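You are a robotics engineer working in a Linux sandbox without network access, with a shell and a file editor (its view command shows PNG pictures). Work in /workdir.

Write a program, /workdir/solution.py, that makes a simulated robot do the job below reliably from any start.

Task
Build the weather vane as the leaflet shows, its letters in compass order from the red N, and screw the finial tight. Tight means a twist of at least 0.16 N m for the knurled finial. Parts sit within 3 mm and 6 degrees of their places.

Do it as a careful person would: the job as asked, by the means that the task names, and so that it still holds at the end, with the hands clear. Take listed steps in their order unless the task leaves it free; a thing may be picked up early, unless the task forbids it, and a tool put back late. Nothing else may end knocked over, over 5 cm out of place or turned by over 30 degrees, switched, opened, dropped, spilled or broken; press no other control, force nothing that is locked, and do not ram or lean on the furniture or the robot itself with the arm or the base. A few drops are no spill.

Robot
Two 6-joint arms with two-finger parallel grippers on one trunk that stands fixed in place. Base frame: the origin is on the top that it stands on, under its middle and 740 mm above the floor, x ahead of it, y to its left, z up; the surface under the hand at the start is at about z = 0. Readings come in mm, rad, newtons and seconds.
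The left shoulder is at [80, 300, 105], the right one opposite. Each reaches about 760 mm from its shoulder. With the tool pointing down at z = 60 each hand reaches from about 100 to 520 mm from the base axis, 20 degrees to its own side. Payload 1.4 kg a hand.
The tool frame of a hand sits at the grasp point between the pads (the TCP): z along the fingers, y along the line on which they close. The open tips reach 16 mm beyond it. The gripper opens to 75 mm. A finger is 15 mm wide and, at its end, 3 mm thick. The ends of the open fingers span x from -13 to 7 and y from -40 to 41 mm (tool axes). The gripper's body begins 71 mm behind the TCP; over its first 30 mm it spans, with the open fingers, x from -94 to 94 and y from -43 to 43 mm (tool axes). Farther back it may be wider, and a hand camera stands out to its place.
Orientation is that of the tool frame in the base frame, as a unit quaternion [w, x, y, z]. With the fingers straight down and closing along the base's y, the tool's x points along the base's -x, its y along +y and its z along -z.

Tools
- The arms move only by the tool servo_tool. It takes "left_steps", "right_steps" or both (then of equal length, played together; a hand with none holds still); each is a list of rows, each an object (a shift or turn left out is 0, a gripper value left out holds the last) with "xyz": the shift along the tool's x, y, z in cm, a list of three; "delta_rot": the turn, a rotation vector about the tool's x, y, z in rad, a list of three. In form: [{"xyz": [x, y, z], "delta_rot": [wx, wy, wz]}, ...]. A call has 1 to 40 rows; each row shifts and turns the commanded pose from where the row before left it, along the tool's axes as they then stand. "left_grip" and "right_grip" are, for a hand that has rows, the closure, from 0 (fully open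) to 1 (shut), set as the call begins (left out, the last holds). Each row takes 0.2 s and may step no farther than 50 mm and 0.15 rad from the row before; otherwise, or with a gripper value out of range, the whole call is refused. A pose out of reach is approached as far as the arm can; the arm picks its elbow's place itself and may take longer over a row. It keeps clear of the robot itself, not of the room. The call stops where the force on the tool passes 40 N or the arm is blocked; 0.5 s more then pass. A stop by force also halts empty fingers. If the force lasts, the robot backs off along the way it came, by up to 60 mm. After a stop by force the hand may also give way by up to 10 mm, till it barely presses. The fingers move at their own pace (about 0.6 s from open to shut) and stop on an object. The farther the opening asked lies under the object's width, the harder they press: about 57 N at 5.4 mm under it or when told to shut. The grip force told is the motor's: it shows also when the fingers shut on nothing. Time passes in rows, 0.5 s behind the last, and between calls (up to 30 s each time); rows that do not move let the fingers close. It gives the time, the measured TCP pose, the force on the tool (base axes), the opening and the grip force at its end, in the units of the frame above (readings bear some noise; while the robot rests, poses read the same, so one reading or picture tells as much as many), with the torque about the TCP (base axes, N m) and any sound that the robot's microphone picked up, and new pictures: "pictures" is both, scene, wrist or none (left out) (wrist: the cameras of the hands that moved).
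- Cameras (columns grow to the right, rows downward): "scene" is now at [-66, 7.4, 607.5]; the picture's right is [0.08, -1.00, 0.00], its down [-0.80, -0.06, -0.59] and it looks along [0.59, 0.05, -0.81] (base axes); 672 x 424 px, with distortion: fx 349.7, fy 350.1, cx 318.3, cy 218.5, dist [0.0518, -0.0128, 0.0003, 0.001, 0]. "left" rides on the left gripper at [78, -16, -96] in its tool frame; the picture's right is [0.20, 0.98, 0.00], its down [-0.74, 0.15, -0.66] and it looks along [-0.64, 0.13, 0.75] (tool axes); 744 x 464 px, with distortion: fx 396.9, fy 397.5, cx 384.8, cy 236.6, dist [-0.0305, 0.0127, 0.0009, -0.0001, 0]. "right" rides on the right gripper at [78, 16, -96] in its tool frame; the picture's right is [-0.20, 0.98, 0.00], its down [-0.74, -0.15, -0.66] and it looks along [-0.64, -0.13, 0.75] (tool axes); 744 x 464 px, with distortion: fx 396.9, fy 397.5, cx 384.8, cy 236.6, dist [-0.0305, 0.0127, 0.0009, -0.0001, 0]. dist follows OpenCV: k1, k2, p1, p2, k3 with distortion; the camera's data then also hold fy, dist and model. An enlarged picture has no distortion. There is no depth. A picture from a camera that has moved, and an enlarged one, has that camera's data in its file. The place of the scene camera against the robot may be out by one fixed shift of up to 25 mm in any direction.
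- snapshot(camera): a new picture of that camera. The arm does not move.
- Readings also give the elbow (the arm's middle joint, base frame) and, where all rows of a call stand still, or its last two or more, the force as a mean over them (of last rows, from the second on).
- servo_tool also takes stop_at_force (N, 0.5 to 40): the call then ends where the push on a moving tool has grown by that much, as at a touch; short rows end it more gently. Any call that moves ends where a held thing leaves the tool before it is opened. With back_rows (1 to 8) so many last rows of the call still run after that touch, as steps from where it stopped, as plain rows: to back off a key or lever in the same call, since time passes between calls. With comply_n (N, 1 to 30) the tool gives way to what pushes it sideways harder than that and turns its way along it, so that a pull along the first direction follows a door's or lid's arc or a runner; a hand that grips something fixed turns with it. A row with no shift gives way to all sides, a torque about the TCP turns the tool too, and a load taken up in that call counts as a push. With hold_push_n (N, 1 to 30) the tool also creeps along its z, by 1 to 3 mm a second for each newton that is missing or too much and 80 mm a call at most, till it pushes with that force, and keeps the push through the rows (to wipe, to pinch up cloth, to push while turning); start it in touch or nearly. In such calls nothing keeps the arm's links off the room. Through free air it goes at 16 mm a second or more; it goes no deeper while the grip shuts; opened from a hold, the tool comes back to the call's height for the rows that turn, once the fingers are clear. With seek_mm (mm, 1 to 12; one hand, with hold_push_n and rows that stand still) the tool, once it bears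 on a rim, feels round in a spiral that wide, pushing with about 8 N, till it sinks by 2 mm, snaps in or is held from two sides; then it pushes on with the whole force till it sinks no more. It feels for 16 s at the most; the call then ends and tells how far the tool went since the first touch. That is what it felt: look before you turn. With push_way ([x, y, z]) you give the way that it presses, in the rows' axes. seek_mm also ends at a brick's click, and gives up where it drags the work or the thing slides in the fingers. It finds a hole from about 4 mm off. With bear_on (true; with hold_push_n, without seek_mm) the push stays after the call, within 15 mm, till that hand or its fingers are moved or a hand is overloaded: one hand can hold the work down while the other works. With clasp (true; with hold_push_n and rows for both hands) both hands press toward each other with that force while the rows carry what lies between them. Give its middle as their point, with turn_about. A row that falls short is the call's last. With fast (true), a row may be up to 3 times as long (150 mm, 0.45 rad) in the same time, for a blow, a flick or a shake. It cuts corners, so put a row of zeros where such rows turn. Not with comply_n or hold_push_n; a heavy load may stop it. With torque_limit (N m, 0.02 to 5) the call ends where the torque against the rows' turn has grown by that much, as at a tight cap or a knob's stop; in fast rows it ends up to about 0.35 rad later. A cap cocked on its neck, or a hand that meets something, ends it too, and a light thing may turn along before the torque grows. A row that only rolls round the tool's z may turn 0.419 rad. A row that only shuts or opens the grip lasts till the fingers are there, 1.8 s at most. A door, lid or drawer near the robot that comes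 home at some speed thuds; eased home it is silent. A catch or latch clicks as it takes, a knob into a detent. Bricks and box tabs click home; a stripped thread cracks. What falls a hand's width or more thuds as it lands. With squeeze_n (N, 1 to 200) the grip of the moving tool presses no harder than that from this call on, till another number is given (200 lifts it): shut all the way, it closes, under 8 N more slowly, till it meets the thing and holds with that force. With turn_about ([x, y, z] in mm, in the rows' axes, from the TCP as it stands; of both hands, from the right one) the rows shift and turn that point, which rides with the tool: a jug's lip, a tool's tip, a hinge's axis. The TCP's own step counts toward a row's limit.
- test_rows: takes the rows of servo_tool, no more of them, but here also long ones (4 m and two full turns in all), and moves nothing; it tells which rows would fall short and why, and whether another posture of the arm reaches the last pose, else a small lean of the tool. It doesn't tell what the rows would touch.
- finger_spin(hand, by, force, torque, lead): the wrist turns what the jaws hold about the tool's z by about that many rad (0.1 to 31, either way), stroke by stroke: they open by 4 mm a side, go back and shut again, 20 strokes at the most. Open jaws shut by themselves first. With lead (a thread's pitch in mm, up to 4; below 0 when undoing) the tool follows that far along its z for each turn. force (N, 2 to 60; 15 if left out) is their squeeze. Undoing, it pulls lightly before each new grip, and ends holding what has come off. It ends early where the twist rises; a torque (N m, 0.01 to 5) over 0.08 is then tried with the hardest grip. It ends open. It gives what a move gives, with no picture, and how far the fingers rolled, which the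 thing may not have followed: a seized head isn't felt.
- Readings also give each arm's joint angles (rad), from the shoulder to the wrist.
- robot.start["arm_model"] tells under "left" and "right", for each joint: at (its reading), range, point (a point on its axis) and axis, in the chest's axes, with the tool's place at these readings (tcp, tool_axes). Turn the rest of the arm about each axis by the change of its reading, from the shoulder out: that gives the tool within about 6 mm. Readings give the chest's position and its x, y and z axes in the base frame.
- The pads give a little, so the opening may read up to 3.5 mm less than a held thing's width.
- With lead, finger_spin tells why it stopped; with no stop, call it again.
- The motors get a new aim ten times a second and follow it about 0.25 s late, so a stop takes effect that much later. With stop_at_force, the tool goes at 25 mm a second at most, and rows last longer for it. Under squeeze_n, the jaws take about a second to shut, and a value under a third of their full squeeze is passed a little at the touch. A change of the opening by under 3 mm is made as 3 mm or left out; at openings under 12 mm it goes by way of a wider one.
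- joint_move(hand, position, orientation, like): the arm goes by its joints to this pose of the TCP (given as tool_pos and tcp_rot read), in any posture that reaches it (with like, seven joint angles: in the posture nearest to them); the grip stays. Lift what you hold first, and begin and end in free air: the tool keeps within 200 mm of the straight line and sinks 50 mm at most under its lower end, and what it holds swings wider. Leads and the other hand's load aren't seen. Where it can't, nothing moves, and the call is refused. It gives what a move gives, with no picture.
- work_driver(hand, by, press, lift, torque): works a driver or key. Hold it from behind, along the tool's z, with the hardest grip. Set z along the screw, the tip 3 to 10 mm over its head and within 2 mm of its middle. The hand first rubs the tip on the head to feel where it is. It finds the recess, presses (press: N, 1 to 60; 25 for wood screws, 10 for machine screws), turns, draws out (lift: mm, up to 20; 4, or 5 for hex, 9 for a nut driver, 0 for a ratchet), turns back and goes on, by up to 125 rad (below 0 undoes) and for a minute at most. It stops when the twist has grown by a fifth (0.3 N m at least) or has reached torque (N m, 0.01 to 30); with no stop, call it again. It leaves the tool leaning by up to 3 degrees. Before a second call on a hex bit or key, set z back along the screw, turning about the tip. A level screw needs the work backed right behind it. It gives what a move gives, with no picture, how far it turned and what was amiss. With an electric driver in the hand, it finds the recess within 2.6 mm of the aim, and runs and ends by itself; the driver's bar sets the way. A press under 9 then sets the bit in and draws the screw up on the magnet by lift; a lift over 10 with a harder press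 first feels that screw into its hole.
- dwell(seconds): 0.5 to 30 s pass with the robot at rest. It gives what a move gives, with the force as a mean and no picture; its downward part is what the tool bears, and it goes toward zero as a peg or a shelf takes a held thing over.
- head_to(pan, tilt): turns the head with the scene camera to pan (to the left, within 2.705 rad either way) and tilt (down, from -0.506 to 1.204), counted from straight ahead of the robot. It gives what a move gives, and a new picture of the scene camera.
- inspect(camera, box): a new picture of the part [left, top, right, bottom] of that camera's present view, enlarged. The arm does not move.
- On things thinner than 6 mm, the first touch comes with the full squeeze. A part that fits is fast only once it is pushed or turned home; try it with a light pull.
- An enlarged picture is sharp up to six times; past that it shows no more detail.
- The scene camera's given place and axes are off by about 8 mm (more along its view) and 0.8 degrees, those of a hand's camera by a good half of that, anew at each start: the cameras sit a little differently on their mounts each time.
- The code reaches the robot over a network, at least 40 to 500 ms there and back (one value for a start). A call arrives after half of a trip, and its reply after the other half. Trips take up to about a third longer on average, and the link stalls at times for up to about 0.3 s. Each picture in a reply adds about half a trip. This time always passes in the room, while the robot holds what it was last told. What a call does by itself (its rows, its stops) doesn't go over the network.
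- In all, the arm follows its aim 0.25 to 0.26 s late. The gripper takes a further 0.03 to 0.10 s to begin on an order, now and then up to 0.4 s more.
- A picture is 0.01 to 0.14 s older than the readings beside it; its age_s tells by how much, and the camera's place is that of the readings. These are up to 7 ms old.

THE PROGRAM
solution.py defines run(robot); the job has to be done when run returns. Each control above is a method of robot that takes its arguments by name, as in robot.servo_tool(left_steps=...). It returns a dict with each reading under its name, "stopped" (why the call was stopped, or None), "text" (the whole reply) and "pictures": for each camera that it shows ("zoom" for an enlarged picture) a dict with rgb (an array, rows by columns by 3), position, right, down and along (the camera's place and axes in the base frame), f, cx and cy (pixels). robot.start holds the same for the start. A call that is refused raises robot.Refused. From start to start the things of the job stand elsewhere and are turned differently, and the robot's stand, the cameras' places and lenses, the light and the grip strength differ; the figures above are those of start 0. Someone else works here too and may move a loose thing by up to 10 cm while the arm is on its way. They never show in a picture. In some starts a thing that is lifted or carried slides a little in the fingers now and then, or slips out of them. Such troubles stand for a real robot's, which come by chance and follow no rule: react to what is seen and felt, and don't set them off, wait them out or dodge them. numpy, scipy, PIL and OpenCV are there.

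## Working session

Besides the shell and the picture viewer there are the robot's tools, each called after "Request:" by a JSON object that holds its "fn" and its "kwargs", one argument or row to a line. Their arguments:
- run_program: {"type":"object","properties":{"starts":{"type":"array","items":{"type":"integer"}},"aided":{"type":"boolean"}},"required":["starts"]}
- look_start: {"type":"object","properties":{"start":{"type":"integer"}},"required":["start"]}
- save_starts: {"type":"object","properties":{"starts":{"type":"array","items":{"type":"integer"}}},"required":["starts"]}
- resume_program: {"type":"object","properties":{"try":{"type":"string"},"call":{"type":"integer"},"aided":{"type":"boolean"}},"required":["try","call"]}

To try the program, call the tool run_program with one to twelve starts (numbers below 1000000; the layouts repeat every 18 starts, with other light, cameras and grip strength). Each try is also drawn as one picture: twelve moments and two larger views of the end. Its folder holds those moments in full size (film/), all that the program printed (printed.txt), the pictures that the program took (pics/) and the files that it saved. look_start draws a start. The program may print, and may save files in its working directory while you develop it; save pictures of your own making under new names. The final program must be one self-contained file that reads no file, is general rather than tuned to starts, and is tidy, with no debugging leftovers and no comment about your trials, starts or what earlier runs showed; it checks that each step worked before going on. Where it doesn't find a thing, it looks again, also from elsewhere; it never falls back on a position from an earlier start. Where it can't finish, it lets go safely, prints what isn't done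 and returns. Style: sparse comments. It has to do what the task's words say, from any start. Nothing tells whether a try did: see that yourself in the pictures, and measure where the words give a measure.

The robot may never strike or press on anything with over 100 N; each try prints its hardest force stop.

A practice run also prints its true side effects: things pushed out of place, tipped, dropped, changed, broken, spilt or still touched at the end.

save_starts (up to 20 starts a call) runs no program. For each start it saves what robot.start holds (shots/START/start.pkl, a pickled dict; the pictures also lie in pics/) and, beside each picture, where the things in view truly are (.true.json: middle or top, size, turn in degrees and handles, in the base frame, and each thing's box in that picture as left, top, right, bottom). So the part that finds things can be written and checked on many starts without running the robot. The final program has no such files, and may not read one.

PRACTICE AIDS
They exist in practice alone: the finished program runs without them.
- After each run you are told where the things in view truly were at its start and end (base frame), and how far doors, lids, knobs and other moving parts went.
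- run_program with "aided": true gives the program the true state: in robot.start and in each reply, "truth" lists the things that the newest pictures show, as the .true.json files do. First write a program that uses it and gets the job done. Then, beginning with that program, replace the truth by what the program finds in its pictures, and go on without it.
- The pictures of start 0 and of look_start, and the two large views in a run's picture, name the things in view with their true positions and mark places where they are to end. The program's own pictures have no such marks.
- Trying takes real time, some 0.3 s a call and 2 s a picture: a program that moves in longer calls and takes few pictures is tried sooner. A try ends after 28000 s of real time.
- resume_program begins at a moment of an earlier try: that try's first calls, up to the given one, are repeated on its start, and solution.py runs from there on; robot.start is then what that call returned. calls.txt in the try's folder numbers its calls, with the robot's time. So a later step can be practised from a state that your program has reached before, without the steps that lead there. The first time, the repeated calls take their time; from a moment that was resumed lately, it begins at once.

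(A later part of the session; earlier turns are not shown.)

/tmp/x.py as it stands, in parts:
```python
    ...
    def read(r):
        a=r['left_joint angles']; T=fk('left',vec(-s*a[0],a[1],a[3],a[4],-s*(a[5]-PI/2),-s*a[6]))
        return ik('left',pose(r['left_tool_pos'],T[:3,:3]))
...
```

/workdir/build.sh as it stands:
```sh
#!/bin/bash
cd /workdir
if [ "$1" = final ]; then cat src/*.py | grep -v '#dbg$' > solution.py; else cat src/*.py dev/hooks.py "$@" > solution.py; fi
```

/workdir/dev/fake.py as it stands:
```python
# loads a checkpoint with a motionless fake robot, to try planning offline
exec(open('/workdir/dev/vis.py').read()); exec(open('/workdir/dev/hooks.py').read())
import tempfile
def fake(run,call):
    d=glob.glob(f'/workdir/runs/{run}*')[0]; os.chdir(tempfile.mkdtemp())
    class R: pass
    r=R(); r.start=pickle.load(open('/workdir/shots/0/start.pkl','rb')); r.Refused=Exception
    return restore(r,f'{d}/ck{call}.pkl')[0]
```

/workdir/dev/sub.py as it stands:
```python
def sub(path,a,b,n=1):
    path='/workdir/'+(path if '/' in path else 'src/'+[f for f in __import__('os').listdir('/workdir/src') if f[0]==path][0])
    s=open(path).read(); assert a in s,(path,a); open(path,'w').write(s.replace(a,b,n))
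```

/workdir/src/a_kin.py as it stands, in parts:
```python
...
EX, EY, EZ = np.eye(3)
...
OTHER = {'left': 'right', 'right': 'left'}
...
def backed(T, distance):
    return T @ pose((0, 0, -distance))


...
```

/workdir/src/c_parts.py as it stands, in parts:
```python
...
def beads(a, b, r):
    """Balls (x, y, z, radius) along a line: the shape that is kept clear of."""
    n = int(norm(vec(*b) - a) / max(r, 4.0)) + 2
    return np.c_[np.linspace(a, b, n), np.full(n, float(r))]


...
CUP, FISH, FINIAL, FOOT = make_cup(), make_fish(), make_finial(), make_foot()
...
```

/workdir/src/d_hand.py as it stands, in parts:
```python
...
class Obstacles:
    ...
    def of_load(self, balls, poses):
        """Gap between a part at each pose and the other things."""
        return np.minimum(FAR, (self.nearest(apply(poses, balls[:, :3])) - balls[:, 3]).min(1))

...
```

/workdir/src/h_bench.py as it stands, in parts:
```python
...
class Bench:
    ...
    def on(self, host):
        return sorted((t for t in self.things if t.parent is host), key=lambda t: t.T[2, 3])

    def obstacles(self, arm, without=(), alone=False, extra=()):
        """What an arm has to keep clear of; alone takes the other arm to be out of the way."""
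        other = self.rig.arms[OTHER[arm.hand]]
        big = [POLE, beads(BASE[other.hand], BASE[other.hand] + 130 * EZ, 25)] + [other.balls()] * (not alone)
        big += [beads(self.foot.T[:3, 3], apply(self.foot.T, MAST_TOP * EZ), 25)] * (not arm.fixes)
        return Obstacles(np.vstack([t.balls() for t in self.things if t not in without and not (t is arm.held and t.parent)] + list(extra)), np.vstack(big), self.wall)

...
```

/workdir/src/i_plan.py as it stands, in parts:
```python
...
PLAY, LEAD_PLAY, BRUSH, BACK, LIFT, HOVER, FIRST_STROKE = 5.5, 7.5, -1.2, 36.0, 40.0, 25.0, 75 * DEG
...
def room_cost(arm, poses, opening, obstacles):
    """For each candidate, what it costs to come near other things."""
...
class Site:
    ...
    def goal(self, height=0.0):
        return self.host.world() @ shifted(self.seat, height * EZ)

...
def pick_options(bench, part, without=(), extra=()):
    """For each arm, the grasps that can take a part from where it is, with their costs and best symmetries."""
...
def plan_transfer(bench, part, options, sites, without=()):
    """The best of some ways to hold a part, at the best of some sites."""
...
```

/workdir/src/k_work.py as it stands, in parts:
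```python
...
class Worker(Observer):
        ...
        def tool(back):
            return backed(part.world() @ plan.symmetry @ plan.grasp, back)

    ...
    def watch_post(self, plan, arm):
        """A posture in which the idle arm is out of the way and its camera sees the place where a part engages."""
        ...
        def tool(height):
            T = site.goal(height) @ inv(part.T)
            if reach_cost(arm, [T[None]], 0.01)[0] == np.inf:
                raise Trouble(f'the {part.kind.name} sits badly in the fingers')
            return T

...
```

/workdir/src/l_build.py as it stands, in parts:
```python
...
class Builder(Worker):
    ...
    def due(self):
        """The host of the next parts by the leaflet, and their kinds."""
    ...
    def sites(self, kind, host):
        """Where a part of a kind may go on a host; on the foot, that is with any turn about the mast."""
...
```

View /tmp/m.png

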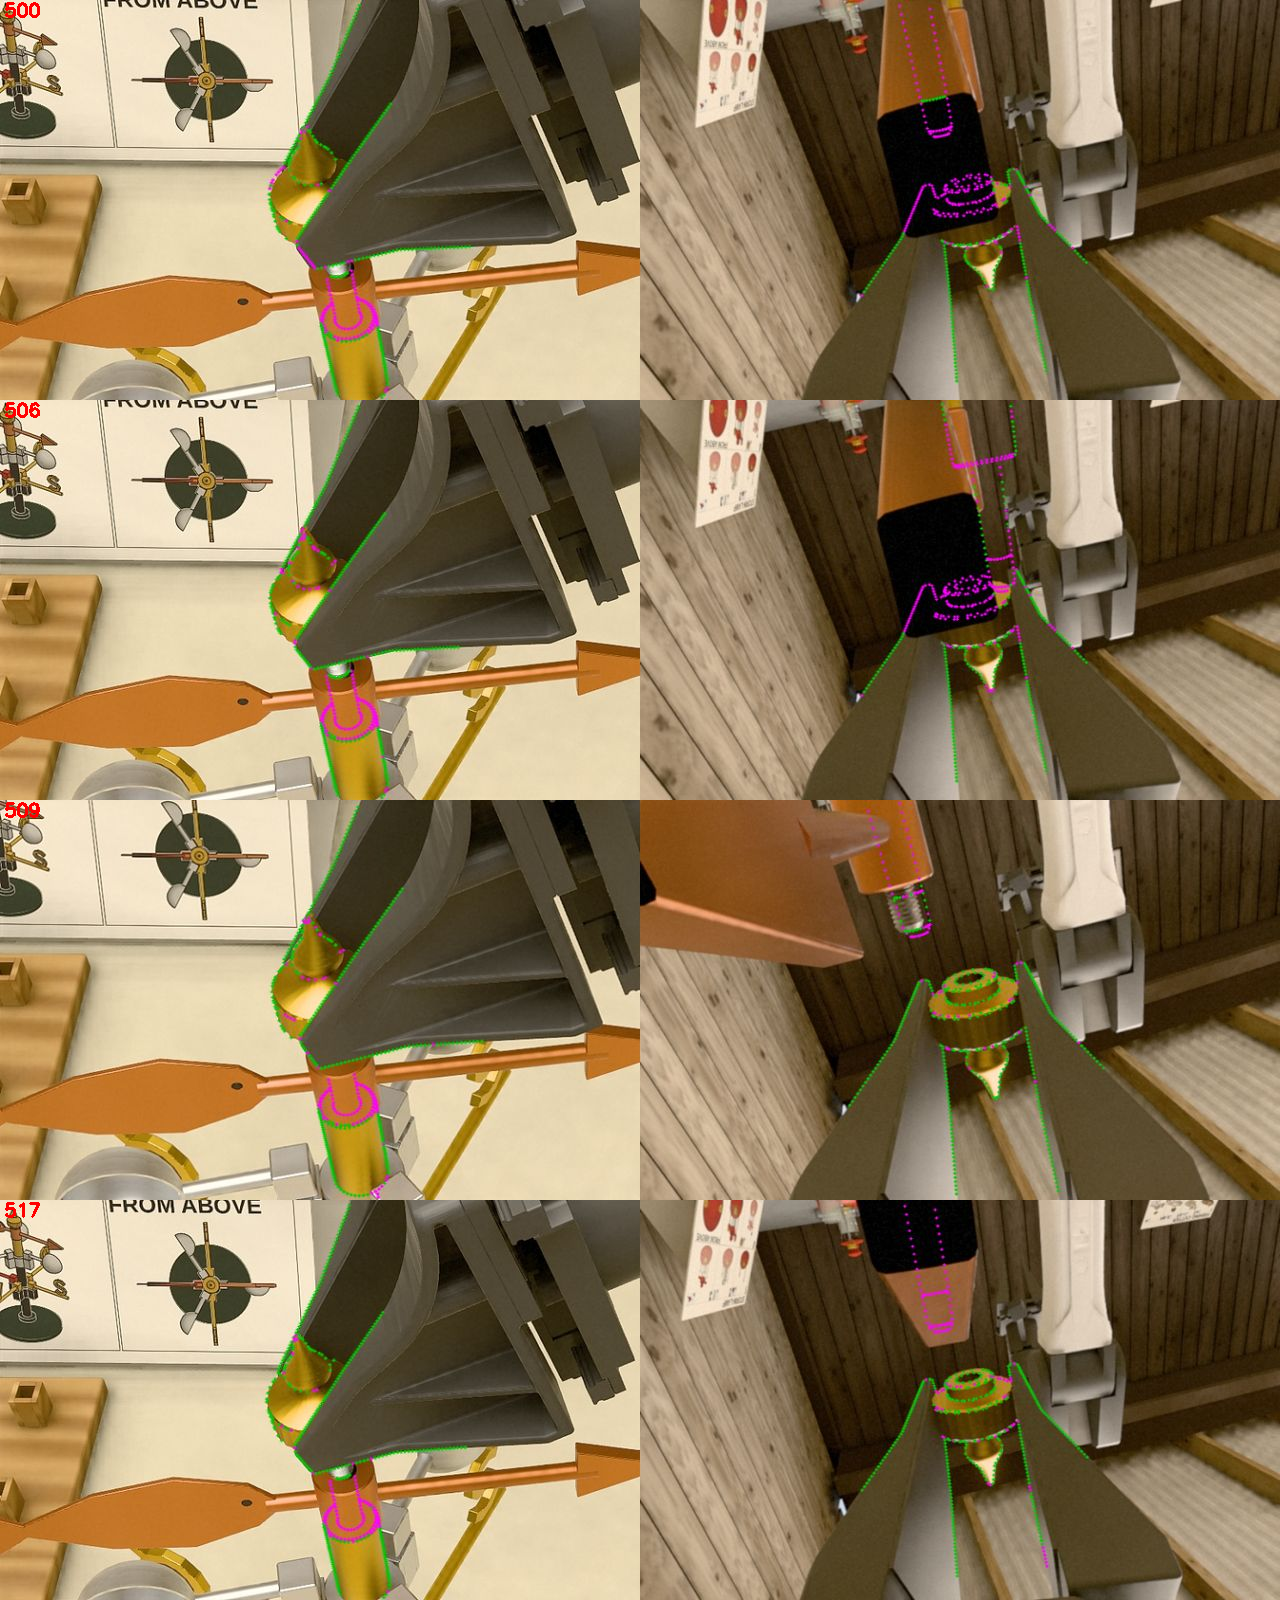

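```bash
cd /workdir && cat src/i_plan.py
```

```text
# ---------------------------------------------------------------- choosing grasps

PLAY, LEAD_PLAY, BRUSH, BACK, LIFT, HOVER, FIRST_STROKE = 5.5, 7.5, -1.2, 36.0, 40.0, 25.0, 75 * DEG
SHOVE, TABLE = 35.0, Frame(pose())


class Grasps:
    """Tool poses on a part, from families (pinched point, closing axes, width, depth in the fingers, step, cost)."""

    def __init__(self, kind, families, symmetries=(np.eye(4),)):
        poses, widths, costs = [], [], []
        P = kind.solid.P[::len(kind.solid.P) // 350 + 1]
        for point, axes, width, depth, step, cost in families:
            frames = np.array([np.c_[np.cross(y, z), y, z] for y in axes for z in [unit(np.cross(y, EX + 1e-6 * EZ))]])
            R = (frames[:, None, None] @ ry(np.arange(0, 360, step) * DEG)[:, None] @ rz(vec(0, PI))).reshape(-1, 3, 3)
            T = pose(point - R @ vec(-2, 0, depth), R)
            local = apply(inv(T), P)
            gaps = [hand_gaps(local, width + 2.4)[0] + 2] + [g for back in (0, 12, 25) for g in hand_gaps(local + (0, 0, back), width + 2 * PLAY)]
            T = T[np.min(gaps, (0, 2)) > 2]
            poses.append(T)
            widths += [width] * len(T)
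            costs += [cost] * len(T)
        self.T, self.width, self.cost, self.symmetries = np.concatenate(poses), np.array(widths), np.array(costs), np.array(symmetries)


def turns(n):
    return pose(R=rz(np.arange(n) * 2 * PI / n))


GRASPS = {}


def grasps_of(kind):
    if kind not in GRASPS:
        round_rod = [rx(a) @ EY for a in np.arange(0, 180, 10) * DEG]
        if kind in (LONG_SLEEVE, BRASS_SLEEVE):
            h = kind.solid.points[:, 2].max()
            grasps = Grasps(kind, [((0, 0, h - 6), [EY], 18, 9, 3, 0), ((0, 0, h - 16), [EY], 18, 9, 6, 1)],
                            [*turns(24), *(turns(24) @ pose((0, 0, h), rx(PI)))])
        elif kind in (HUB3, HUB4):
            families = [((23, 0, 14), [EY], 14.6, 10, 3, 0)] + [((0, 0, 14), [EY], 57.2, 10, 5, 1)] * (kind is HUB4)
            grasps = Grasps(kind, families, turns(round(2 * PI / kind.period)))
        elif kind is FINIAL:
            grasps = Grasps(kind, [((0, 0, 11.5), [EY], 28, 9, 5, 0)], turns(24))
        elif kind is FISH:
            grasps = Grasps(kind, [((0, 0, 15), [EY], 20, 9, 5, 0)] + [((x, 0, 13), round_rod, 6, 10, 15, x / 10) for x in (26, 45, 64)])
        else:
            places = (16, 21.5, 27) if kind is CUP else (20, 30, 39)
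            families = [((x, 0, 7), round_rod, 6, depth, 15, cost) for x in places for depth, cost in ((10.5, 0), (12.8, 1.5))]
            families += [((0, 0, 9), [EY], 12.5, 11, 10, 0), ((0, 0, -11), [EX, EY], 8, 12.5, 15, 5)]
            families += [((56.8, 0.5, 7), [ry(a * DEG) @ EZ for a in (-40, -20, 0, 20, 40)], 41.6, 12.5, 10, 7)] * (kind is CUP)
            grasps = Grasps(kind, families)
            grasps.cost = grasps.cost + 3 * abs(grasps.T[:, 2, 1]) * (kind is not CUP)
        GRASPS[kind] = grasps
    return GRASPS[kind]


def reach_cost(arm, poses, least=0.05):
    """For each candidate (last axis of a stack of poses), what it costs to come near the joints' limits."""
    Q = ik(arm, np.asarray(poses))
    margin = arm.margin(Q).min(0)
    return np.where(margin > least, 60 * np.maximum(0, 0.35 - margin) ** 2 + 10 * (margin < 0.09) + arm.shyness(np.asarray(poses)).max(0), np.inf)


def room_cost(arm, poses, opening, obstacles):
    """For each candidate, what it costs to come near other things."""
    gap = np.full(len(opening), FAR)
    for T in poses:
        live = gap > BRUSH
        gap[live] = np.minimum(gap[live], obstacles.of_arm(arm, ik(arm, T[live]), opening[live]))
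    return np.where(gap > BRUSH, 12 * np.exp(-gap / 3.5) + 2 * np.exp(-gap / 15) + 10 * (gap < 0.5), np.inf)


def sight_cost(arm, poses, opening, mouths, eye):
    """For each site and grasp, what it costs that the hand hides the site from an eye."""
    P = mouths[:, None] + unit(eye - mouths)[:, None] * np.arange(12, 230, 18)[:, None]
    local = (P[:, None] - poses[..., None, :3, 3]) @ poses[..., :3, :3]
    return 2.0 * np.clip(1 - np.min(hand_gaps(local, opening[:, None], SIDE[arm.hand]), (0, 3)) / 10, 0, 1)


def cheapest(bound, rest):
    """Index and cost of the best candidate, given a cheap share of the cost and a function for the rest."""
    order, best = np.argsort(bound, axis=None), (None, np.inf)
    for k in range(0, np.isfinite(bound).sum(), 60):
        chunk = order[k:k + 60]
        if bound.flat[chunk[0]] + 0.2 + k / 250 >= best[1]:
            break
        cost = bound.flat[chunk] + rest(*np.unravel_index(chunk, bound.shape))
        if cost.min() < best[1]:
            best = np.unravel_index(chunk[cost.argmin()], bound.shape), cost.min()
    return best


class Site:
    """Where a part goes: its seat on a host, how far above that it begins to engage, and how it gets there."""

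    def __init__(self, host, seat, entry, way):
        self.host, self.seat, self.entry, self.way = host, seat, entry, way

    def goal(self, height=0.0):
        return self.host.world() @ shifted(self.seat, height * EZ)

    def mouth(self):
        return self.goal(self.entry * (self.way != 'peg'))[:3, 3]


class Plan:
    def __init__(self, cost=np.inf, **details):
        self.cost, self.turn, self.shove = cost, 0.0, None
        self.__dict__.update(details)


def cheaper(plans):
    return min(plans, key=lambda plan: plan.cost, default=Plan())


def pick_options(bench, part, without=(), extra=()):
    """For each arm, the grasps that can take a part from where it is, with their costs and best symmetries."""
    grasps, options = grasps_of(part.kind), []
    tool = (part.world() @ grasps.symmetries)[:, None] @ grasps.T
    for arm in bench.rig.arms.values():
        cost = np.where(tool[..., 2, 2] < 0.2, grasps.cost, np.inf)
        live = np.isfinite(cost)
        cost[live] += reach_cost(arm, [tool[live], backed(tool[live], BACK), shifted(tool[live], LIFT * EZ)])
        live = np.isfinite(cost)
        poses = [tool[live], backed(tool[live], BACK / 2), backed(tool[live], BACK), shifted(tool[live], LIFT * EZ)]
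        opening = np.broadcast_to(grasps.width, cost.shape)[live] + 2 * PLAY
        obstacles, lens = bench.obstacles(arm, [part, *without], True, extra), arm.mount.T[:3, 3]
        cost[live] += room_cost(arm, poses, opening, obstacles)
        live = np.isfinite(cost)
        cost[live] += 7 * (obstacles.of_load(beads(lens, 0.2 * lens + 20 * EZ, 6), backed(tool[live], BACK / 2)) < -6)
        live = np.isfinite(cost.min(0))
        if live.any():
            options.append((arm, grasps.T[live], grasps.width[live], cost.min(0)[live], grasps.symmetries[cost.argmin(0)[live]]))
    return options


def pick_cost(options):
    return min([costs.min() for _, _, _, costs, _ in options], default=np.inf)


def release_heights(arm, tool, opening, site, obstacles):
    """How far above its seat each grasp has to let go of a part that slides down the mast, and what the way costs."""
    heights, costs = np.full(len(tool), np.inf), np.full(len(tool), np.inf)
    live = np.ones(len(tool), bool)
    worst = np.zeros(len(tool))
    for height in [site.entry + HOVER, *np.linspace(site.entry - 12, 0, int(site.entry / 14) + 1)]:
        T = shifted(tool[live], height * EZ)
        poses = [T, backed(T, BACK)] if height < site.entry else [T]
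        worst[live] = np.maximum(worst[live], room_cost(arm, poses, opening[live], obstacles) + reach_cost(arm, poses))
        cost = worst + 0.04 * height + 0.0008 * height ** 2 + (np.inf if height > site.entry else 0)
        heights, costs = np.where(cost < costs, height, heights), np.minimum(cost, costs)
        live &= np.isfinite(worst)
    return heights, costs


def plan_transfer(bench, part, options, sites, without=()):
    """The best of some ways to hold a part, at the best of some sites."""
    site, goals, plans = sites[0], np.array([s.goal() for s in sites]), []
    for arm, grasps, widths, costs, symmetries in options:
        obstacles = bench.obstacles(arm, [part, *without], alone=True)
        tool = goals[:, None] @ grasps
        poses = [shifted(tool, (site.entry + HOVER) * EZ)]
        if site.way == 'screw':
            poses += [(goals @ pose(site.entry * EZ, rz(-a)))[:, None] @ grasps for a in np.linspace(0, FIRST_STROKE, 4)]
        elif site.way != 'slide':
            poses += [tool, backed(tool, BACK / 2), backed(tool, BACK)]
        bound = costs + reach_cost(arm, poses)
        if site.way != 'lay':
            bound += sight_cost(arm, shifted(tool, site.entry * EZ), widths, np.array([s.mouth() for s in sites]), bench.rig.scene.world()[:3, 3])
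        heights = np.zeros(bound.shape)

        def rest(s, g):
            if site.way != 'slide':
                return room_cost(arm, [T[s, g] for T in poses], widths[g] + 2 * PLAY, obstacles)
            heights[s, g], cost = release_heights(arm, tool[s, g], widths[g] + 2 * PLAY, site, obstacles)
            return cost

        best, cost = cheapest(bound, rest)
        if best:
            s, g = best
            plans.append(Plan(cost, arm=arm, part=part, symmetry=symmetries[g], grasp=grasps[g], width=widths[g], site=sites[s], height=heights[s, g]))
    return cheaper(plans)


def plan_with_turn(bench, part, options, sites):
    """Transfers into a socket for which its hub has first to be turned."""
    hub, turns_tried = sites[0].host, np.arange(-12, 12) * PI / 12
    start, plans = hub.T, []
    for turn in turns_tried:
        hub.T = start @ pose(R=rz(turn))
        plans.append(plan_transfer(bench, part, options, sites))
    hub.T = start
    costs = np.array([plan.cost for plan in plans])
    for plan, turn, *near in zip(plans, turns_tried, np.roll(costs, 1), np.roll(costs, -1)):
        plan.cost, plan.turn = np.mean(np.minimum(near + [plan.cost], plan.cost + 12)) + 2 + 1.2 * abs(turn), turn
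    return plans


def plan_sweep(bench, hub, turn):
    """A loose hold on something that stands out from a hub, with which a hand can lead it round by turn."""
    riders, plans = bench.on(hub), []
    swings = hub.world() @ pose(R=rz(np.linspace(0, turn, int(abs(turn) / 0.3) + 2))) @ inv(hub.world())
    for arm in bench.rig.arms.values():
        fixed = bench.obstacles(arm, riders + [hub], alone=True)
        for part in riders + [hub]:
            grasps, moving = grasps_of(part.kind), bench.obstacles(arm, [part], alone=True)
            G = (grasps.symmetries[:, None] @ grasps.T).reshape(-1, 4, 4)
            widths = np.tile(grasps.width, len(grasps.symmetries))
            tool = part.world() @ G
            lever = np.linalg.norm((tool[:, :3, 3] - hub.world()[:3, 3])[:, :2], axis=1)
            first = [tool, backed(tool, BACK / 2), backed(tool, BACK)]
            later = [S @ tool for S in swings[1:]] + [swings[-1] @ first[-1]]
            bound = np.where((abs(tool[:, 2, 1]) < 0.5) & (tool[:, 2, 2] < 0) & (widths < 15), 120 / (lever + 1) + 4 * abs(tool[:, 2, 1]), np.inf)
            live = np.isfinite(bound)
            bound[live] += reach_cost(arm, [T[live] for T in first + later])
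            best, cost = cheapest(bound, lambda g: room_cost(arm, [T[g] for T in first], widths[g] + 2 * LEAD_PLAY, moving)
                                  + room_cost(arm, [T[g] for T in later], widths[g] + 2 * LEAD_PLAY, fixed))
            if best:
                plans.append(Plan(cost, arm=arm, part=part, symmetry=np.eye(4), grasp=G[best], width=widths[best], turn=turn))
    return cheaper(plans)


def plan_put_down(bench, part, options, onward, seed, tilt=0.0):
    """The best way to lay a part on a free spot of the table, counting what the function onward says the next step costs."""
    rng, kind, plans = np.random.default_rng(seed), part.kind, []
    spots = rng.uniform((170, -380, 0), (480, 380, 0), (400, 3))
    poses = np.array([resting(kind, rz(a) @ rx(tilt) @ rz(b) @ kind.rests[rng.integers(len(kind.rests))], spot)
                      for spot, (a, b) in zip(spots, rng.uniform(0, 2 * PI, (400, 2)))])
    room = bench.obstacles(bench.rig.arms['left'], [part]).of_load(kind.balls, poses)
    poses = poses[(room > 28) & (np.linalg.norm(spots - bench.foot.T[:3, 3], axis=1) > 120 + kind.solid.radius / 2)]
    state = part.T, part.parent
    for T in poses[:90] if options else []:
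        plan = plan_transfer(bench, part, options, [Site(TABLE, T, 10.0, 'lay')])
        if plan.cost < cheaper(plans).cost:
            part.T, part.parent = T, None
            plan.cost += onward()
            part.T, part.parent = state
            plans += [plan] * int(np.isfinite(plan.cost))
        if len(plans) > 7:
            break
    return cheaper(plans)


def slid(part, contact, shift):
    """The likely pose of a part on the table after a point of it has been pushed by a shift."""
    P = part.balls()[:, :2]
    x, y = contact[:2] - P.mean(0)
    return shifted(turning(rz((x * shift[1] - y * shift[0]) / (P.var(0).sum() + x * x + y * y + 50)), contact) @ part.T, shift)


def plan_push(bench, part, ball, way):
    """The best pose of the nearly shut fingers from which to push a ball of a part along a way."""
    tips, plans = np.vstack([finger.points + s * PLAY * EY for s, finger in FINGERS.items()]), []
    for arm in bench.rig.arms.values():
        *angles, run_up = grid(heading(ball[:3] - BASE[arm.hand]) + vec(-0.5, 0, 0.5), vec(0, 20, 35, 45, 55) * DEG, np.arange(8) * PI / 4, (12, 20))
        R = tool_rot(*angles)
        tool = pose(ball[:3] - way * (ball[3] + run_up[:, None]) - 16 * R[..., 2], R)
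        tool[:, 2, 3] += max(2.5, ball[2] - 2) - apply(tool, tips)[..., 2].min(1)
        first = [tool, backed(tool, BACK / 2), backed(tool, BACK)]
        later = [shifted(tool, way * (run_up[:, None] + SHOVE - 8) * t) for t in (0.33, 0.67, 1)]
        before, after, opening = bench.obstacles(arm, alone=True), bench.obstacles(arm, [part], alone=True), np.full(len(R), 2 * PLAY)
        best, cost = cheapest(reach_cost(arm, first + later + [backed(later[-1], BACK)]), lambda g: (
            room_cost(arm, [T[g] for T in first], opening[g], before) + room_cost(arm, [T[g] for T in later], opening[g], after)) / 2)
        if best:
            plans.append(Plan(cost, arm=arm, part=part, symmetry=np.eye(4), grasp=inv(part.T) @ tool[best], width=0.0,
                              shove=way * (run_up[best] + SHOVE - 8), rest=slid(part, ball[:3], way * SHOVE)))
    return cheaper(plans)


def plan_shove(bench, part, onward):
    """A push that slides a part out of an awkward place, counting what the function onward says the next step costs."""
    start, balls, pushes, plans = part.T, part.balls(), [], []
    low = balls[balls[:, 2] - balls[:, 3] < 13]
    ends = {(low[:, :2] @ way[:2] - low[:, 3]).argmin() for way in ring(1, 0, 8)} if len(low) else []
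    others = bench.obstacles(bench.rig.arms['left'], [part])
    for ball, way in itertools.product([low[k] for k in ends], unit(ring(1, 0, 12))):
        T = slid(part, ball[:3], way * SHOVE)
        room, before = others.of_load(part.kind.balls, np.array([T, start]))
        if room > min(before, 5) - 1 and way @ unit(part.middle() - ball[:3]) > -0.35:
            remote = min(abs(norm(apply(T, part.solid.centre) - base) - 350) for base in BASE.values())
            pushes.append((remote / 4 - room / 5, ball, way, T))
    for rank, ball, way, T in sorted(pushes, key=lambda push: push[0]):
        plan = plan_push(bench, part, ball, way)
        if plan.cost < np.inf and len(plans) < 14:
            part.T = T
            plan.cost += min(onward(), 70 + rank)
            part.T = start
            plans.append(plan)
    return cheaper(plans)


def plan_strokes(bench, finial):
    """The arm, grasp and range of angles that turn the finial farthest at a time, clear of the fish however it swings."""
    grasps, step, plans = grasps_of(FINIAL), 6 * DEG, []
    tool = (bench.foot.world() @ pose((0, 0, SEATS[-1] + 2)) @ turns(60))[:, None] @ grasps.T
    for arm in bench.rig.arms.values():
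        obstacles = bench.obstacles(arm, [finial], alone=True, extra=bench.swept([FISH, CUP]))
        cost = np.where(tool[..., 2, 2] < 0, reach_cost(arm, [tool, shifted(tool, 10 * EZ)]), np.inf)
        live = cost < 2.5
        cost[live] += room_cost(arm, [tool[live]], np.full(live.sum(), 28 + 2 * PLAY), obstacles) / 2
        cost[~live] = np.inf
        for count in range(6, 31):
            worst = np.max([np.roll(cost, -k, 0) for k in range(count + 1)], 0)
            k, g = np.unravel_index(worst.argmin(), worst.shape)
            plans.append(Plan(worst[k, g] + 12 / (count * step), arm=arm, part=finial, symmetry=np.eye(4), grasp=grasps.T[g],
                              width=grasps.width[g], height=0.0, start=(k + count) * step, turn=count * step))
    return cheaper(plans)
```

```bash
cd /workdir && for r in runs/032* runs/031* runs/037* runs/038*; do echo $r $(tail -1 $r/log.txt | cut -c1-80) $(stat -c %y $r/survey.pkl | cut -c12-19) $(stat -c %y $r/log.txt | cut -c12-19); done; df -h /workdir | tail -1; du -sh runs; free -g | head -2; nproc
```

```text
runs/032_start16
runs/031_start45 77s c150 i28 END (long four) 285.9 23:36:30 23:37:47
runs/037_start38 3330s c2108 i810 END None 3348.6 02:15:29 03:10:19
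runs/037_start40 2319s c1423 i528 END no hand can turn the finial 2205 02:15:50 02:53:59
runs/037_start41 2391s c1514 i564 END None 2237.4 02:15:49 02:55:12
runs/037_start57 2185s c1290 i404 END None 2254.3 02:15:27 02:51:14
runs/037_start60 2048s c1259 i500 END None 1849.5 02:15:22 02:48:57
runs/037_start63 2471s c1398 i545 END None 2404.4 02:15:24 02:56:00
runs/038_start56 3120s c1763 i634 END None 2443.6 03:25:13 04:16:52
runs/038_start58 2740s c1311 i608 END None 2306.3 03:25:16 04:10:32
runs/038_start62 2586s c1423 i492 END None 2073.4 03:25:13 04:07:58
runs/038_start64 2584s c1333 i469 END None 2204.6 03:25:27 04:08:10
runs/038_start67 3131s c1608 i829 END no hand gets at the three-way hub 2637.5 03:25:14 04:17:03
runs/038_start83 2988s c1657 i590 END None 2359.5 03:25:28 04:14:55
/dev/vda        252G   28G   54G  34% /
26G	runs
               total        used        free      shared  buff/cache   available
Mem:               3           0           3           0           0           3
2tail: cannot open 'runs/032_start16/log.txt' for reading: No such file or directory
stat: cannot statx 'runs/032_start16/survey.pkl': No such file or directory
stat: cannot statx 'runs/032_start16/log.txt': No such file or directory
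```

```bash
cd /workdir && du -sh runs/038_start56/* | sort -h | tail -4; cat > /tmp/e.py <<'EOF'
exec(open('/workdir/dev/sub.py').read())
sub('i', """def cheapest(bound, rest):""", '''def blind(arm, poses, obstacles, short, radius):
    """For each tool pose, whether something stands before the hand's camera, up to a share of the way short of the finger tips."""
    lens = arm.mount.T[:3, 3]
    return obstacles.of_load(beads(lens, short * lens + 20 * EZ, 6), poses) < radius - 6


def cheapest(bound, rest):''')
sub('i', """        obstacles, lens = bench.obstacles(arm, [part, *without], True, extra), arm.mount.T[:3, 3]
""", """        obstacles = bench.obstacles(arm, [part, *without], True, extra)
""")
sub('i', """7 * (obstacles.of_load(beads(lens, 0.2 * lens + 20 * EZ, 6), backed(tool[live], BACK / 2)) < -6)""", """7 * blind(arm, backed(tool[live], BACK / 2), obstacles, 0.2, 0)""")
sub('i', """                return room_cost(arm, [T[s, g] for T in poses], widths[g] + 2 * PLAY, obstacles)
""", """                hidden = np.any([blind(arm, T[s, g], obstacles, 0.5, 12) for T in poses[:2]], 0) if site.way == 'screw' else 0
                return room_cost(arm, [T[s, g] for T in poses], widths[g] + 2 * PLAY, obstacles) + 6 * hidden
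""")
EOF
python3 /tmp/e.py; ls runs/038_start56/ck*.pkl | tr '\n' ' '; cat > /tmp/t.py <<'EOF'
exec(open('/workdir/dev/fake.py').read())
for run in ['038_start56','038_start58','038_start62','038_start64','038_start83','037_start38','037_start41','037_start57','037_start60','037_start63']:
    L=[l for l in open(f'/workdir/runs/{run}/log.txt') if 'PLAN finial' in l and 'screw' in l]
    if not L: continue
    c=int(L[0].split()[1][1:]); w=fake(run,c); host,kinds=w.due(); part=[t for t in w.bench.on(None) if t.kind is FINIAL][0]
    p=plan_transfer(w.bench,part,pick_options(w.bench,part),w.sites(FINIAL,host))
    T=p.site.goal(p.site.entry)@p.grasp
    print(run,L[0].strip().split('PLAN')[1],'|',p.arm.hand,round(p.cost,1),T[:3,2],T[:3,0],w.watch_post(p,w.arms[OTHER[p.arm.hand]]) is not None,flush=True)
EOF
python3 /tmp/t.py
```

```text
2.4M	runs/038_start56/survey.pkl
3.4M	runs/038_start56/film
423M	runs/038_start56/m
452M	runs/038_start56/pics
runs/038_start56/ck1034.pkl runs/038_start56/ck1095.pkl runs/038_start56/ck1120.pkl runs/038_start56/ck1123.pkl runs/038_start56/ck1139.pkl runs/038_start56/ck1142.pkl runs/038_start56/ck1155.pkl runs/038_start56/ck1158.pkl runs/038_start56/ck1213.pkl runs/038_start56/ck1267.pkl runs/038_start56/ck127.pkl runs/038_start56/ck1295.pkl runs/038_start56/ck1304.pkl runs/038_start56/ck1351.pkl runs/038_start56/ck1370.pkl runs/038_start56/ck1482.pkl runs/038_start56/ck1673.pkl runs/038_start56/ck188.pkl runs/038_start56/ck216.pkl runs/038_start56/ck274.pkl runs/038_start56/ck327.pkl runs/038_start56/ck343.pkl runs/038_start56/ck359.pkl runs/038_start56/ck38.pkl runs/038_start56/ck40.pkl runs/038_start56/ck43.pkl runs/038_start56/ck45.pkl runs/038_start56/ck453.pkl runs/038_start56/ck47.pkl runs/038_start56/ck513.pkl runs/038_start56/ck563.pkl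 runs/038_start56/ck590.pkl runs/038_start56/ck64.pkl runs/038_start56/ck656.pkl runs/038_start56/ck66.pkl runs/038_start56/ck776.pkl runs/038_start56/ck785.pkl runs/038_start56/ck844.pkl runs/038_start56/ck900.pkl runs/038_start56/ck921.pkl runs/038_start56/ck968.pkl runs/038_start56/ck986.pkl 038_start56  finial right screw 10.4 28 0 0 | right 16.4 [-0.25  0.93 -0.26] [ 0.07 -0.25 -0.97] False
038_start58  finial right screw 16.4 28 0 0 | right 16.4 [ 0.66  0.56 -0.5 ] [-0.38 -0.32 -0.86] True
038_start62  finial right screw 7 28 0 0 | right 7.0 [-0.22  0.92 -0.34] [ 0.08 -0.33 -0.94] False
038_start64  finial left screw 10.1 28 0 0 | left 10.1 [ 0.8  -0.54 -0.26] [-0.21  0.14 -0.97] True
038_start83  finial right screw 11.1 28 0 0 | right 11.1 [-0.2   0.84 -0.5 ] [ 0.11 -0.49 -0.87] True
037_start38  finial right screw 5.61 28 0 0 | right 5.6 [-0.25  0.93 -0.26] [ 0.07 -0.25 -0.97] False
037_start41  finial right screw 9.29 28 0 0 | right 9.9 [-0.26  0.87 -0.42] [ 0.12 -0.41 -0.91] True
037_start57  finial right screw 4.6 28 0 0 | right 4.6 [-0.05  0.94 -0.34] [ 0.02 -0.34 -0.94] True
037_start60  finial right screw 10.8 28 0 0 | right 13.4 [-0.21  0.88 -0.42] [ 0.1  -0.41 -0.91] True
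037_start63  finial left screw 8.22 28 0 0 | left 7.6 [ 0.74 -0.52 -0.42] [-0.35  0.24 -0.91] True
```

```bash
cd /workdir && rm -rf runs/0[0-2]*/pics runs/0[0-2]*/m runs/03[0-6]*/pics runs/03[0-3]*/m runs/037*/pics; du -sh runs; ./build.sh && python3 -c "import solution"
```

```text
12G	runs
```

Request:
{"fn": "run_program", "kwargs": {
  "starts": [85,53,54,59,61,66]
}}

```text
start 85: the program ran to its end; ended at 2496 s after 1715 calls; force stops 0; side effects: none; picture: runs/039_start85/film.png
truly, at the start (base frame, mm): weather vane foot middle [305.0, 104.0, 126.0], turned 108.0 degrees; long sleeve middle [421.0, 115.0, 25.0], turned -39.0 degrees; four-way hub middle [147.0, 38.0, 11.0], turned 10.0 degrees; north letter middle [341.0, 309.0, 44.0], turned 77.0 degrees; east letter middle [216.0, 337.0, 44.0], turned 77.0 degrees; south letter middle [403.0, 294.0, 44.0], turned 77.0 degrees; west letter middle [279.0, 323.0, 44.0], turned 77.0 degrees; three-way hub middle [228.0, -394.0, 11.0], turned 180.0 degrees; wind cup middle [205.0, -152.0, 9.0], turned 26.0 degrees; wind cup middle [200.0, -275.0, 11.0], turned -33.0 degrees; wind cup middle [339.0, -349.0, 9.0], turned -13.0 degrees; brass sleeve middle [512.0, -89.0, 20.0], turned 6.0 degrees; copper fish pointer middle [401.0, -219.0, 26.0], turned 90.0 degrees; knurled finial middle [529.0, 62.0, 14.0], turned -40.0 degrees; letter rack middle [305.0, 297.0, 16.0], turned 77.0 degrees; wind cup rack middle [331.0, -220.0, 22.0], turned -89.0 degrees
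truly, at the end (base frame, mm): weather vane foot middle [299.0, 113.0, 126.0], turned 94.0 degrees; long sleeve middle [298.0, 113.0, 55.0], turned -158.0 degrees; four-way hub middle [299.0, 113.0, 91.0], turned 148.0 degrees; north letter middle [267.0, 62.0, 114.0], turned -122.0 degrees; east letter middle [247.0, 145.0, 114.0], turned 148.0 degrees; south letter middle [331.0, 164.0, 114.0], turned 58.0 degrees; west letter middle [350.0, 81.0, 114.0], turned -32.0 degrees; long sleeve middle [299.0, 113.0, 127.0], turned -112.0 degrees; three-way hub middle [300.0, 117.0, 163.0], turned 66.0 degrees; wind cup middle [328.0, 64.0, 178.0], turned -54.0 degrees; wind cup middle [242.0, 112.0, 178.0], turned -174.0 degrees; wind cup middle [327.0, 163.0, 178.0], turned 66.0 degrees; brass sleeve middle [299.0, 113.0, 194.0], turned 91.0 degrees; copper fish pointer middle [305.0, 116.0, 227.0], turned -150.0 degrees; knurled finial middle [299.0, 113.0, 263.0], turned -121.0 degrees
The weather vane is built and its finial is tight.

start 53: the program ran to its end; ended at 2145 s after 1452 calls; force stops 0; side effects: none; picture: runs/039_start53/film.png
truly, at the start (base frame, mm): weather vane foot middle [242.0, -8.0, 126.0], turned -97.0 degrees; long sleeve middle [474.0, 109.0, 25.0], turned 74.0 degrees; four-way hub middle [501.0, 26.0, 11.0], turned 83.0 degrees; north letter middle [436.0, 312.0, 44.0], turned 95.0 degrees; east letter middle [308.0, 302.0, 44.0], turned 95.0 degrees; south letter middle [500.0, 317.0, 44.0], turned 95.0 degrees; west letter middle [372.0, 307.0, 44.0], turned 95.0 degrees; long sleeve middle [214.0, 313.0, 25.0], turned -30.0 degrees; three-way hub middle [598.0, -325.0, 11.0], turned 150.0 degrees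; wind cup middle [500.0, -174.0, 9.0], turned 111.0 degrees; wind cup middle [256.0, -232.0, 12.0], turned 71.0 degrees; wind cup middle [449.0, -385.0, 9.0], turned -166.0 degrees; brass sleeve middle [230.0, -143.0, 20.0], turned 8.0 degrees; copper fish pointer middle [610.0, -250.0, 14.0], turned 116.0 degrees; knurled finial middle [398.0, 2.0, 14.0], turned 147.0 degrees; letter rack middle [406.0, 290.0, 16.0], turned 95.0 degrees
truly, at the end (base frame, mm): weather vane foot middle [242.0, -7.0, 126.0], turned -98.0 degrees; long sleeve middle [241.0, -7.0, 55.0], turned 36.0 degrees; four-way hub middle [242.0, -6.0, 91.0], turned 61.0 degrees; north letter middle [189.0, 23.0, 114.0], turned 151.0 degrees; east letter middle [271.0, 47.0, 114.0], turned 61.0 degrees; south letter middle [295.0, -36.0, 114.0], turned -29.0 degrees; west letter middle [212.0, -59.0, 114.0], turned -119.0 degrees; long sleeve middle [242.0, -7.0, 127.0], turned -53.0 degrees; three-way hub middle [244.0, -10.0, 163.0], turned -56.0 degrees; wind cup middle [271.0, 42.0, 178.0], turned 64.0 degrees; wind cup middle [185.0, -6.0, 178.0], turned -176.0 degrees; wind cup middle [269.0, -57.0, 178.0], turned -56.0 degrees; brass sleeve middle [242.0, -7.0, 194.0], turned -49.0 degrees; copper fish pointer middle [242.0, 0.0, 227.0], turned -94.0 degrees; knurled finial middle [242.0, -7.0, 263.0], turned -69.0 degrees
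The weather vane is built and its finial is tight.

start 54: the program ran to its end; ended at 2017 s after 1353 calls; force stops 0; side effects: none; picture: runs/039_start54/film.png
truly, at the start (base frame, mm): weather vane foot middle [394.0, 93.0, 126.0], turned 110.0 degrees; long sleeve middle [373.0, 213.0, 25.0], turned 117.0 degrees; four-way hub middle [595.0, 72.0, 11.0], turned 19.0 degrees; north letter middle [393.0, 380.0, 44.0], turned 67.0 degrees; east letter middle [275.0, 430.0, 44.0], turned 67.0 degrees; south letter middle [452.0, 356.0, 44.0], turned 67.0 degrees; west letter middle [334.0, 405.0, 44.0], turned 67.0 degrees; long sleeve middle [152.0, 165.0, 25.0], turned -125.0 degrees; three-way hub middle [186.0, 92.0, 11.0], turned -77.0 degrees; wind cup middle [329.0, -304.0, 9.0], turned -79.0 degrees; wind cup middle [266.0, -49.0, 9.0], turned -25.0 degrees; wind cup middle [476.0, -160.0, 29.0], turned -133.0 degrees; brass sleeve middle [518.0, 103.0, 20.0], turned -14.0 degrees; copper fish pointer middle [524.0, -289.0, 16.0], turned 171.0 degrees; knurled finial middle [109.0, -124.0, 14.0], turned 162.0 degrees; letter rack middle [356.0, 375.0, 16.0], turned 67.0 degrees
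truly, at the end (base frame, mm): weather vane foot middle [394.0, 93.0, 126.0], turned 109.0 degrees; long sleeve middle [394.0, 93.0, 127.0], turned 147.0 degrees; four-way hub middle [394.0, 93.0, 91.0], turned -97.0 degrees; north letter middle [454.0, 86.0, 114.0], turned -7.0 degrees; east letter middle [387.0, 33.0, 114.0], turned -97.0 degrees; south letter middle [333.0, 100.0, 114.0], turned 173.0 degrees; west letter middle [401.0, 153.0, 114.0], turned 83.0 degrees; long sleeve middle [394.0, 92.0, 55.0], turned 165.0 degrees; three-way hub middle [390.0, 91.0, 163.0], turned -146.0 degrees; wind cup middle [343.0, 66.0, 178.0], turned -146.0 degrees; wind cup middle [442.0, 63.0, 178.0], turned -26.0 degrees; wind cup middle [396.0, 150.0, 178.0], turned 94.0 degrees; brass sleeve middle [394.0, 93.0, 194.0], turned -32.0 degrees; copper fish pointer middle [399.0, 98.0, 227.0], turned -132.0 degrees; knurled finial middle [394.0, 93.0, 263.0], turned -100.0 degrees; amber gift box middle [180.0, -950.0, 11.0], turned -10.0 degrees
The weather vane is built and its finial is tight.

start 59: the program ran to its end; ended at 1721 s after 922 calls; force stops 0; side effects: none; picture: runs/039_start59/film.png
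truly, at the start (base frame, mm): weather vane foot middle [340.0, 31.0, 126.0], turned -109.0 degrees; long sleeve middle [105.0, 70.0, 25.0], turned -23.0 degrees; four-way hub middle [97.0, 137.0, 11.0], turned -20.0 degrees; north letter middle [394.0, 283.0, 44.0], turned 90.0 degrees; east letter middle [266.0, 283.0, 44.0], turned 90.0 degrees; south letter middle [458.0, 282.0, 44.0], turned 90.0 degrees; west letter middle [330.0, 283.0, 44.0], turned 90.0 degrees; long sleeve middle [403.0, 184.0, 25.0], turned 4.0 degrees; three-way hub middle [167.0, -188.0, 11.0], turned -1.0 degrees; wind cup middle [462.0, -126.0, 9.0], turned 74.0 degrees; wind cup middle [342.0, -375.0, 9.0], turned 22.0 degrees; wind cup middle [424.0, -305.0, 11.0], turned -168.0 degrees; brass sleeve middle [357.0, 149.0, 20.0], turned 56.0 degrees; copper fish pointer middle [519.0, -127.0, 16.0], turned 73.0 degrees; knurled finial middle [206.0, -30.0, 14.0], turned -48.0 degrees; letter rack middle [362.0, 263.0, 16.0], turned 90.0 degrees
truly, at the end (base frame, mm): weather vane foot middle [340.0, 31.0, 126.0], turned -109.0 degrees; long sleeve middle [341.0, 31.0, 127.0], turned 91.0 degrees; four-way hub middle [341.0, 31.0, 91.0], turned 75.0 degrees; north letter middle [399.0, 15.0, 114.0], turned -15.0 degrees; east letter middle [325.0, -27.0, 114.0], turned -105.0 degrees; south letter middle [282.0, 47.0, 114.0], turned 165.0 degrees; west letter middle [356.0, 90.0, 114.0], turned 75.0 degrees; long sleeve middle [340.0, 31.0, 55.0], turned -84.0 degrees; three-way hub middle [342.0, 28.0, 163.0], turned -63.0 degrees; wind cup middle [375.0, 76.0, 177.0], turned 57.0 degrees; wind cup middle [283.0, 41.0, 177.0], turned 177.0 degrees; wind cup middle [424.0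, -305.0, 11.0], turned -168.0 degrees; brass sleeve middle [259.0, 169.0, 20.0], turned 76.0 degrees; copper fish pointer middle [519.0, -127.0, 16.0], turned 73.0 degrees; knurled finial middle [250.0, -357.0, 14.0], turned -32.0 degrees
Stopped: the wind cup is not where it was seen.
Not fitted: brass sleeve, fish pointer, finial, wind cup - the finial is not tight.

start 61: the program ran to its end; ended at 1935 s after 1279 calls; force stops 0; side effects: none; picture: runs/039_start61/film.png
truly, at the start (base frame, mm): weather vane foot middle [374.0, -103.0, 126.0], turned -107.0 degrees; long sleeve middle [466.0, 69.0, 25.0], turned -110.0 degrees; four-way hub middle [404.0, 63.0, 11.0], turned 76.0 degrees; north letter middle [413.0, 270.0, 44.0], turned 95.0 degrees; east letter middle [286.0, 260.0, 44.0], turned 95.0 degrees; south letter middle [477.0, 276.0, 44.0], turned 95.0 degrees; west letter middle [350.0, 265.0, 44.0], turned 95.0 degrees; long sleeve middle [106.0, 116.0, 25.0], turned 174.0 degrees; three-way hub middle [155.0, -194.0, 11.0], turned 71.0 degrees; wind cup middle [510.0, -155.0, 9.0], turned -100.0 degrees; wind cup middle [240.0, -426.0, 9.0], turned 69.0 degrees; wind cup middle [398.0, -421.0, 12.0], turned -85.0 degrees; brass sleeve middle [189.0, -75.0, 20.0], turned 157.0 degrees; copper fish pointer middle [594.0, -321.0, 16.0], turned -62.0 degrees; knurled finial middle [231.0, 56.0, 14.0], turned -58.0 degrees; letter rack middle [383.0, 248.0, 16.0], turned 95.0 degrees
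truly, at the end (base frame, mm): weather vane foot middle [374.0, -103.0, 126.0], turned -108.0 degrees; long sleeve middle [375.0, -103.0, 55.0], turned -122.0 degrees; four-way hub middle [375.0, -103.0, 91.0], turned 72.0 degrees; north letter middle [356.0, -161.0, 114.0], turned -108.0 degrees; east letter middle [317.0, -85.0, 114.0], turned 162.0 degrees; south letter middle [393.0, -45.0, 114.0], turned 72.0 degrees; west letter middle [432.0, -121.0, 114.0], turned -18.0 degrees; long sleeve middle [374.0, -103.0, 127.0], turned 89.0 degrees; three-way hub middle [376.0, -100.0, 163.0], turned 53.0 degrees; wind cup middle [391.0, -157.0, 178.0], turned -67.0 degrees; wind cup middle [318.0, -90.0, 178.0], turned 173.0 degrees; wind cup middle [413.0, -61.0, 178.0], turned 53.0 degrees; brass sleeve middle [374.0, -102.0, 194.0], turned -179.0 degrees; copper fish pointer middle [367.0, -104.0, 227.0], turned 10.0 degrees; knurled finial middle [374.0, -103.0, 263.0], turned -140.0 degrees
The weather vane is built and its finial is tight.

start 66: the program ran to its end; ended at 2138 s after 1473 calls; force stops 0; side effects: none; picture: runs/039_start66/film.png
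truly, at the start (base frame, mm): weather vane foot middle [184.0, 117.0, 126.0], turned 6.0 degrees; long sleeve middle [337.0, 116.0, 25.0], turned 99.0 degrees; four-way hub middle [170.0, 352.0, 11.0], turned 165.0 degrees; north letter middle [419.0, 403.0, 44.0], turned 108.0 degrees; east letter middle [298.0, 362.0, 44.0], turned 108.0 degrees; south letter middle [480.0, 423.0, 44.0], turned 108.0 degrees; west letter middle [359.0, 382.0, 44.0], turned 108.0 degrees; long sleeve middle [588.0, 77.0, 25.0], turned 47.0 degrees; three-way hub middle [608.0, -61.0, 11.0], turned -81.0 degrees; wind cup middle [492.0, -191.0, 23.0], turned 70.0 degrees; wind cup middle [537.0, 41.0, 9.0], turned 149.0 degrees; wind cup middle [312.0, -35.0, 9.0], turned 133.0 degrees; brass sleeve middle [378.0, 65.0, 20.0], turned 180.0 degrees; copper fish pointer middle [330.0, -111.0, 16.0], turned -179.0 degrees; knurled finial middle [138.0, -114.0, 14.0], turned 3.0 degrees; letter rack middle [395.0, 374.0, 16.0], turned 108.0 degrees
truly, at the end (base frame, mm): weather vane foot middle [184.0, 117.0, 126.0], turned 5.0 degrees; long sleeve middle [184.0, 117.0, 127.0], turned 83.0 degrees; four-way hub middle [184.0, 117.0, 91.0], turned 42.0 degrees; north letter middle [140.0, 76.0, 114.0], turned -138.0 degrees; east letter middle [144.0, 162.0, 114.0], turned 132.0 degrees; south letter middle [229.0, 158.0, 114.0], turned 42.0 degrees; west letter middle [225.0, 72.0, 114.0], turned -48.0 degrees; long sleeve middle [183.0, 117.0, 55.0], turned 128.0 degrees; three-way hub middle [188.0, 117.0, 163.0], turned 0.0 degrees; wind cup middle [160.0, 169.0, 178.0], turned 120.0 degrees; wind cup middle [151.0, 70.0, 178.0], turned -120.0 degrees; wind cup middle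 [241.0, 111.0, 178.0], turned 0.0 degrees; brass sleeve middle [184.0, 117.0, 194.0], turned 103.0 degrees; copper fish pointer middle [191.0, 116.0, 227.0], turned 172.0 degrees; knurled finial middle [184.0, 117.0, 263.0], turned -86.0 degrees; amber gift box middle [180.0, -950.0, 11.0], turned -10.0 degrees
The weather vane is built and its finial is tight.
```

```bash
cd /workdir; for r in runs/039*; do echo == $r; grep -E " (TROUBLE|STOP|END|RESYNC) |SHOVE" $r/log.txt | grep -v "torque grew" | cut -c1-150; done
```

```text
== runs/039_start53
467s c223 i113 TROUBLE the four-way hub binds on its way down
1262s c684 i377 TROUBLE the three-way hub binds on its way down
1695s c947 i509 TROUBLE the wind cup lies otherwise than was thought
2012s c1146 i626 TROUBLE the fish pointer is not seen on the vane
2736s c1452 i718 END None 2142.8
== runs/039_start54
733s c390 i167 TROUBLE the east letter lies otherwise than was thought
2458s c1353 i524 END None 2014
== runs/039_start59
177s c51 i14 TROUBLE the wind cup is not where it was seen
233s c72 i21 TROUBLE the wind cup is not where it was seen
1452s c778 i307 TROUBLE the wind cup is not where it was seen
1491s c795 i310 TROUBLE the wind cup is not where it was seen
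1552s c813 i315 PLAN wind cup right SHOVE 157.9 [0 39 0] [707.9 137.2 13.7]
1559s c817 i324 TROUBLE the wind cup is not where it was
1602s c836 i327 TROUBLE the wind cup is not where it was seen
1638s c852 i330 TROUBLE the wind cup is not where it was seen
1690s c870 i335 TROUBLE no hand gets at the wind cup
1733s c888 i338 TROUBLE the wind cup is not where it was seen
1773s c905 i341 TROUBLE the wind cup is not where it was seen
1809s c921 i344 TROUBLE the wind cup is not where it was seen
1814s c922 i344 END the wind cup is not where it was seen 1720.3
== runs/039_start61
194s c77 i26 TROUBLE the hand does not line up with the long sleeve
2380s c1279 i514 END None 1932.3
== runs/039_start66
1536s c933 i367 TROUBLE the left arm finds no free way
1751s c1064 i409 TROUBLE the wind cup lies otherwise than was thought
2557s c1473 i497 END None 2136.2
== runs/039_start85
289s c140 i42 TROUBLE the long sleeve binds on its way down
836s c489 i173 RESYNC right [19.5 41 16.6 -87.9 -21.7 8.54] [0.78 -0.07 1.94 0.55 -0.43 -0.54]
847s c494 i176 STOP False [0.87 -0.02 2.01 0.34 -0.34 -0.4] [0.82 -0.1 1.98 0.51 -0.31 -0.42] (-0.07 0.37 0.33) ()
848s c495 i176 TROUBLE the right arm did not get where it was sent: it was held back
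1006s c585 i212 PLAN west letter right SHOVE 32.5 [-39 0 0] [126.4 244.9 7.01]
1023s c591 i221 TROUBLE the west letter is not where it was
1049s c607 i222 TROUBLE the right arm finds no free way
1071s c620 i223 PLAN west letter right SHOVE 27.1 [-0 -47 0] [127.9 182.2 6.33]
1235s c705 i256 TROUBLE the west letter lies otherwise than was thought
1727s c1061 i382 TROUBLE the fingers missed the wind cup
2056s c1240 i446 TROUBLE the brass sleeve went down beside its place
2162s c1321 i465 STOP stopped in row 15 (right hand): the held thing left the tool; the commanded pose is now the measured one [-0.5 0.33 1.78 1.16 -0
2163s c1322 i465 TROUBLE the right arm did not get where it was sent: stopped in row 15 (right hand): the held thing left the tool; the commanded pose
2221s c1369 i483 RESYNC right [22.1 -35.2 8.54 -70.8 -37.9 10.3] [0.93 -0.24 2.36 -0.55 -0.63 -1.57]
2253s c1385 i499 RESYNC right [30.9 -0.76 7.4 -86.8 -66.5 -2.45] [0.96 -0.25 2.39 -0.58 -0.59 -1.61]
2261s c1390 i502 RESYNC right [29.2 -0.53 3.94 -65.5 -70.1 -3.21] [0.95 -0.24 2.41 -0.65 -0.59 -1.58]
3077s c1715 i582 END None 2494.3
```

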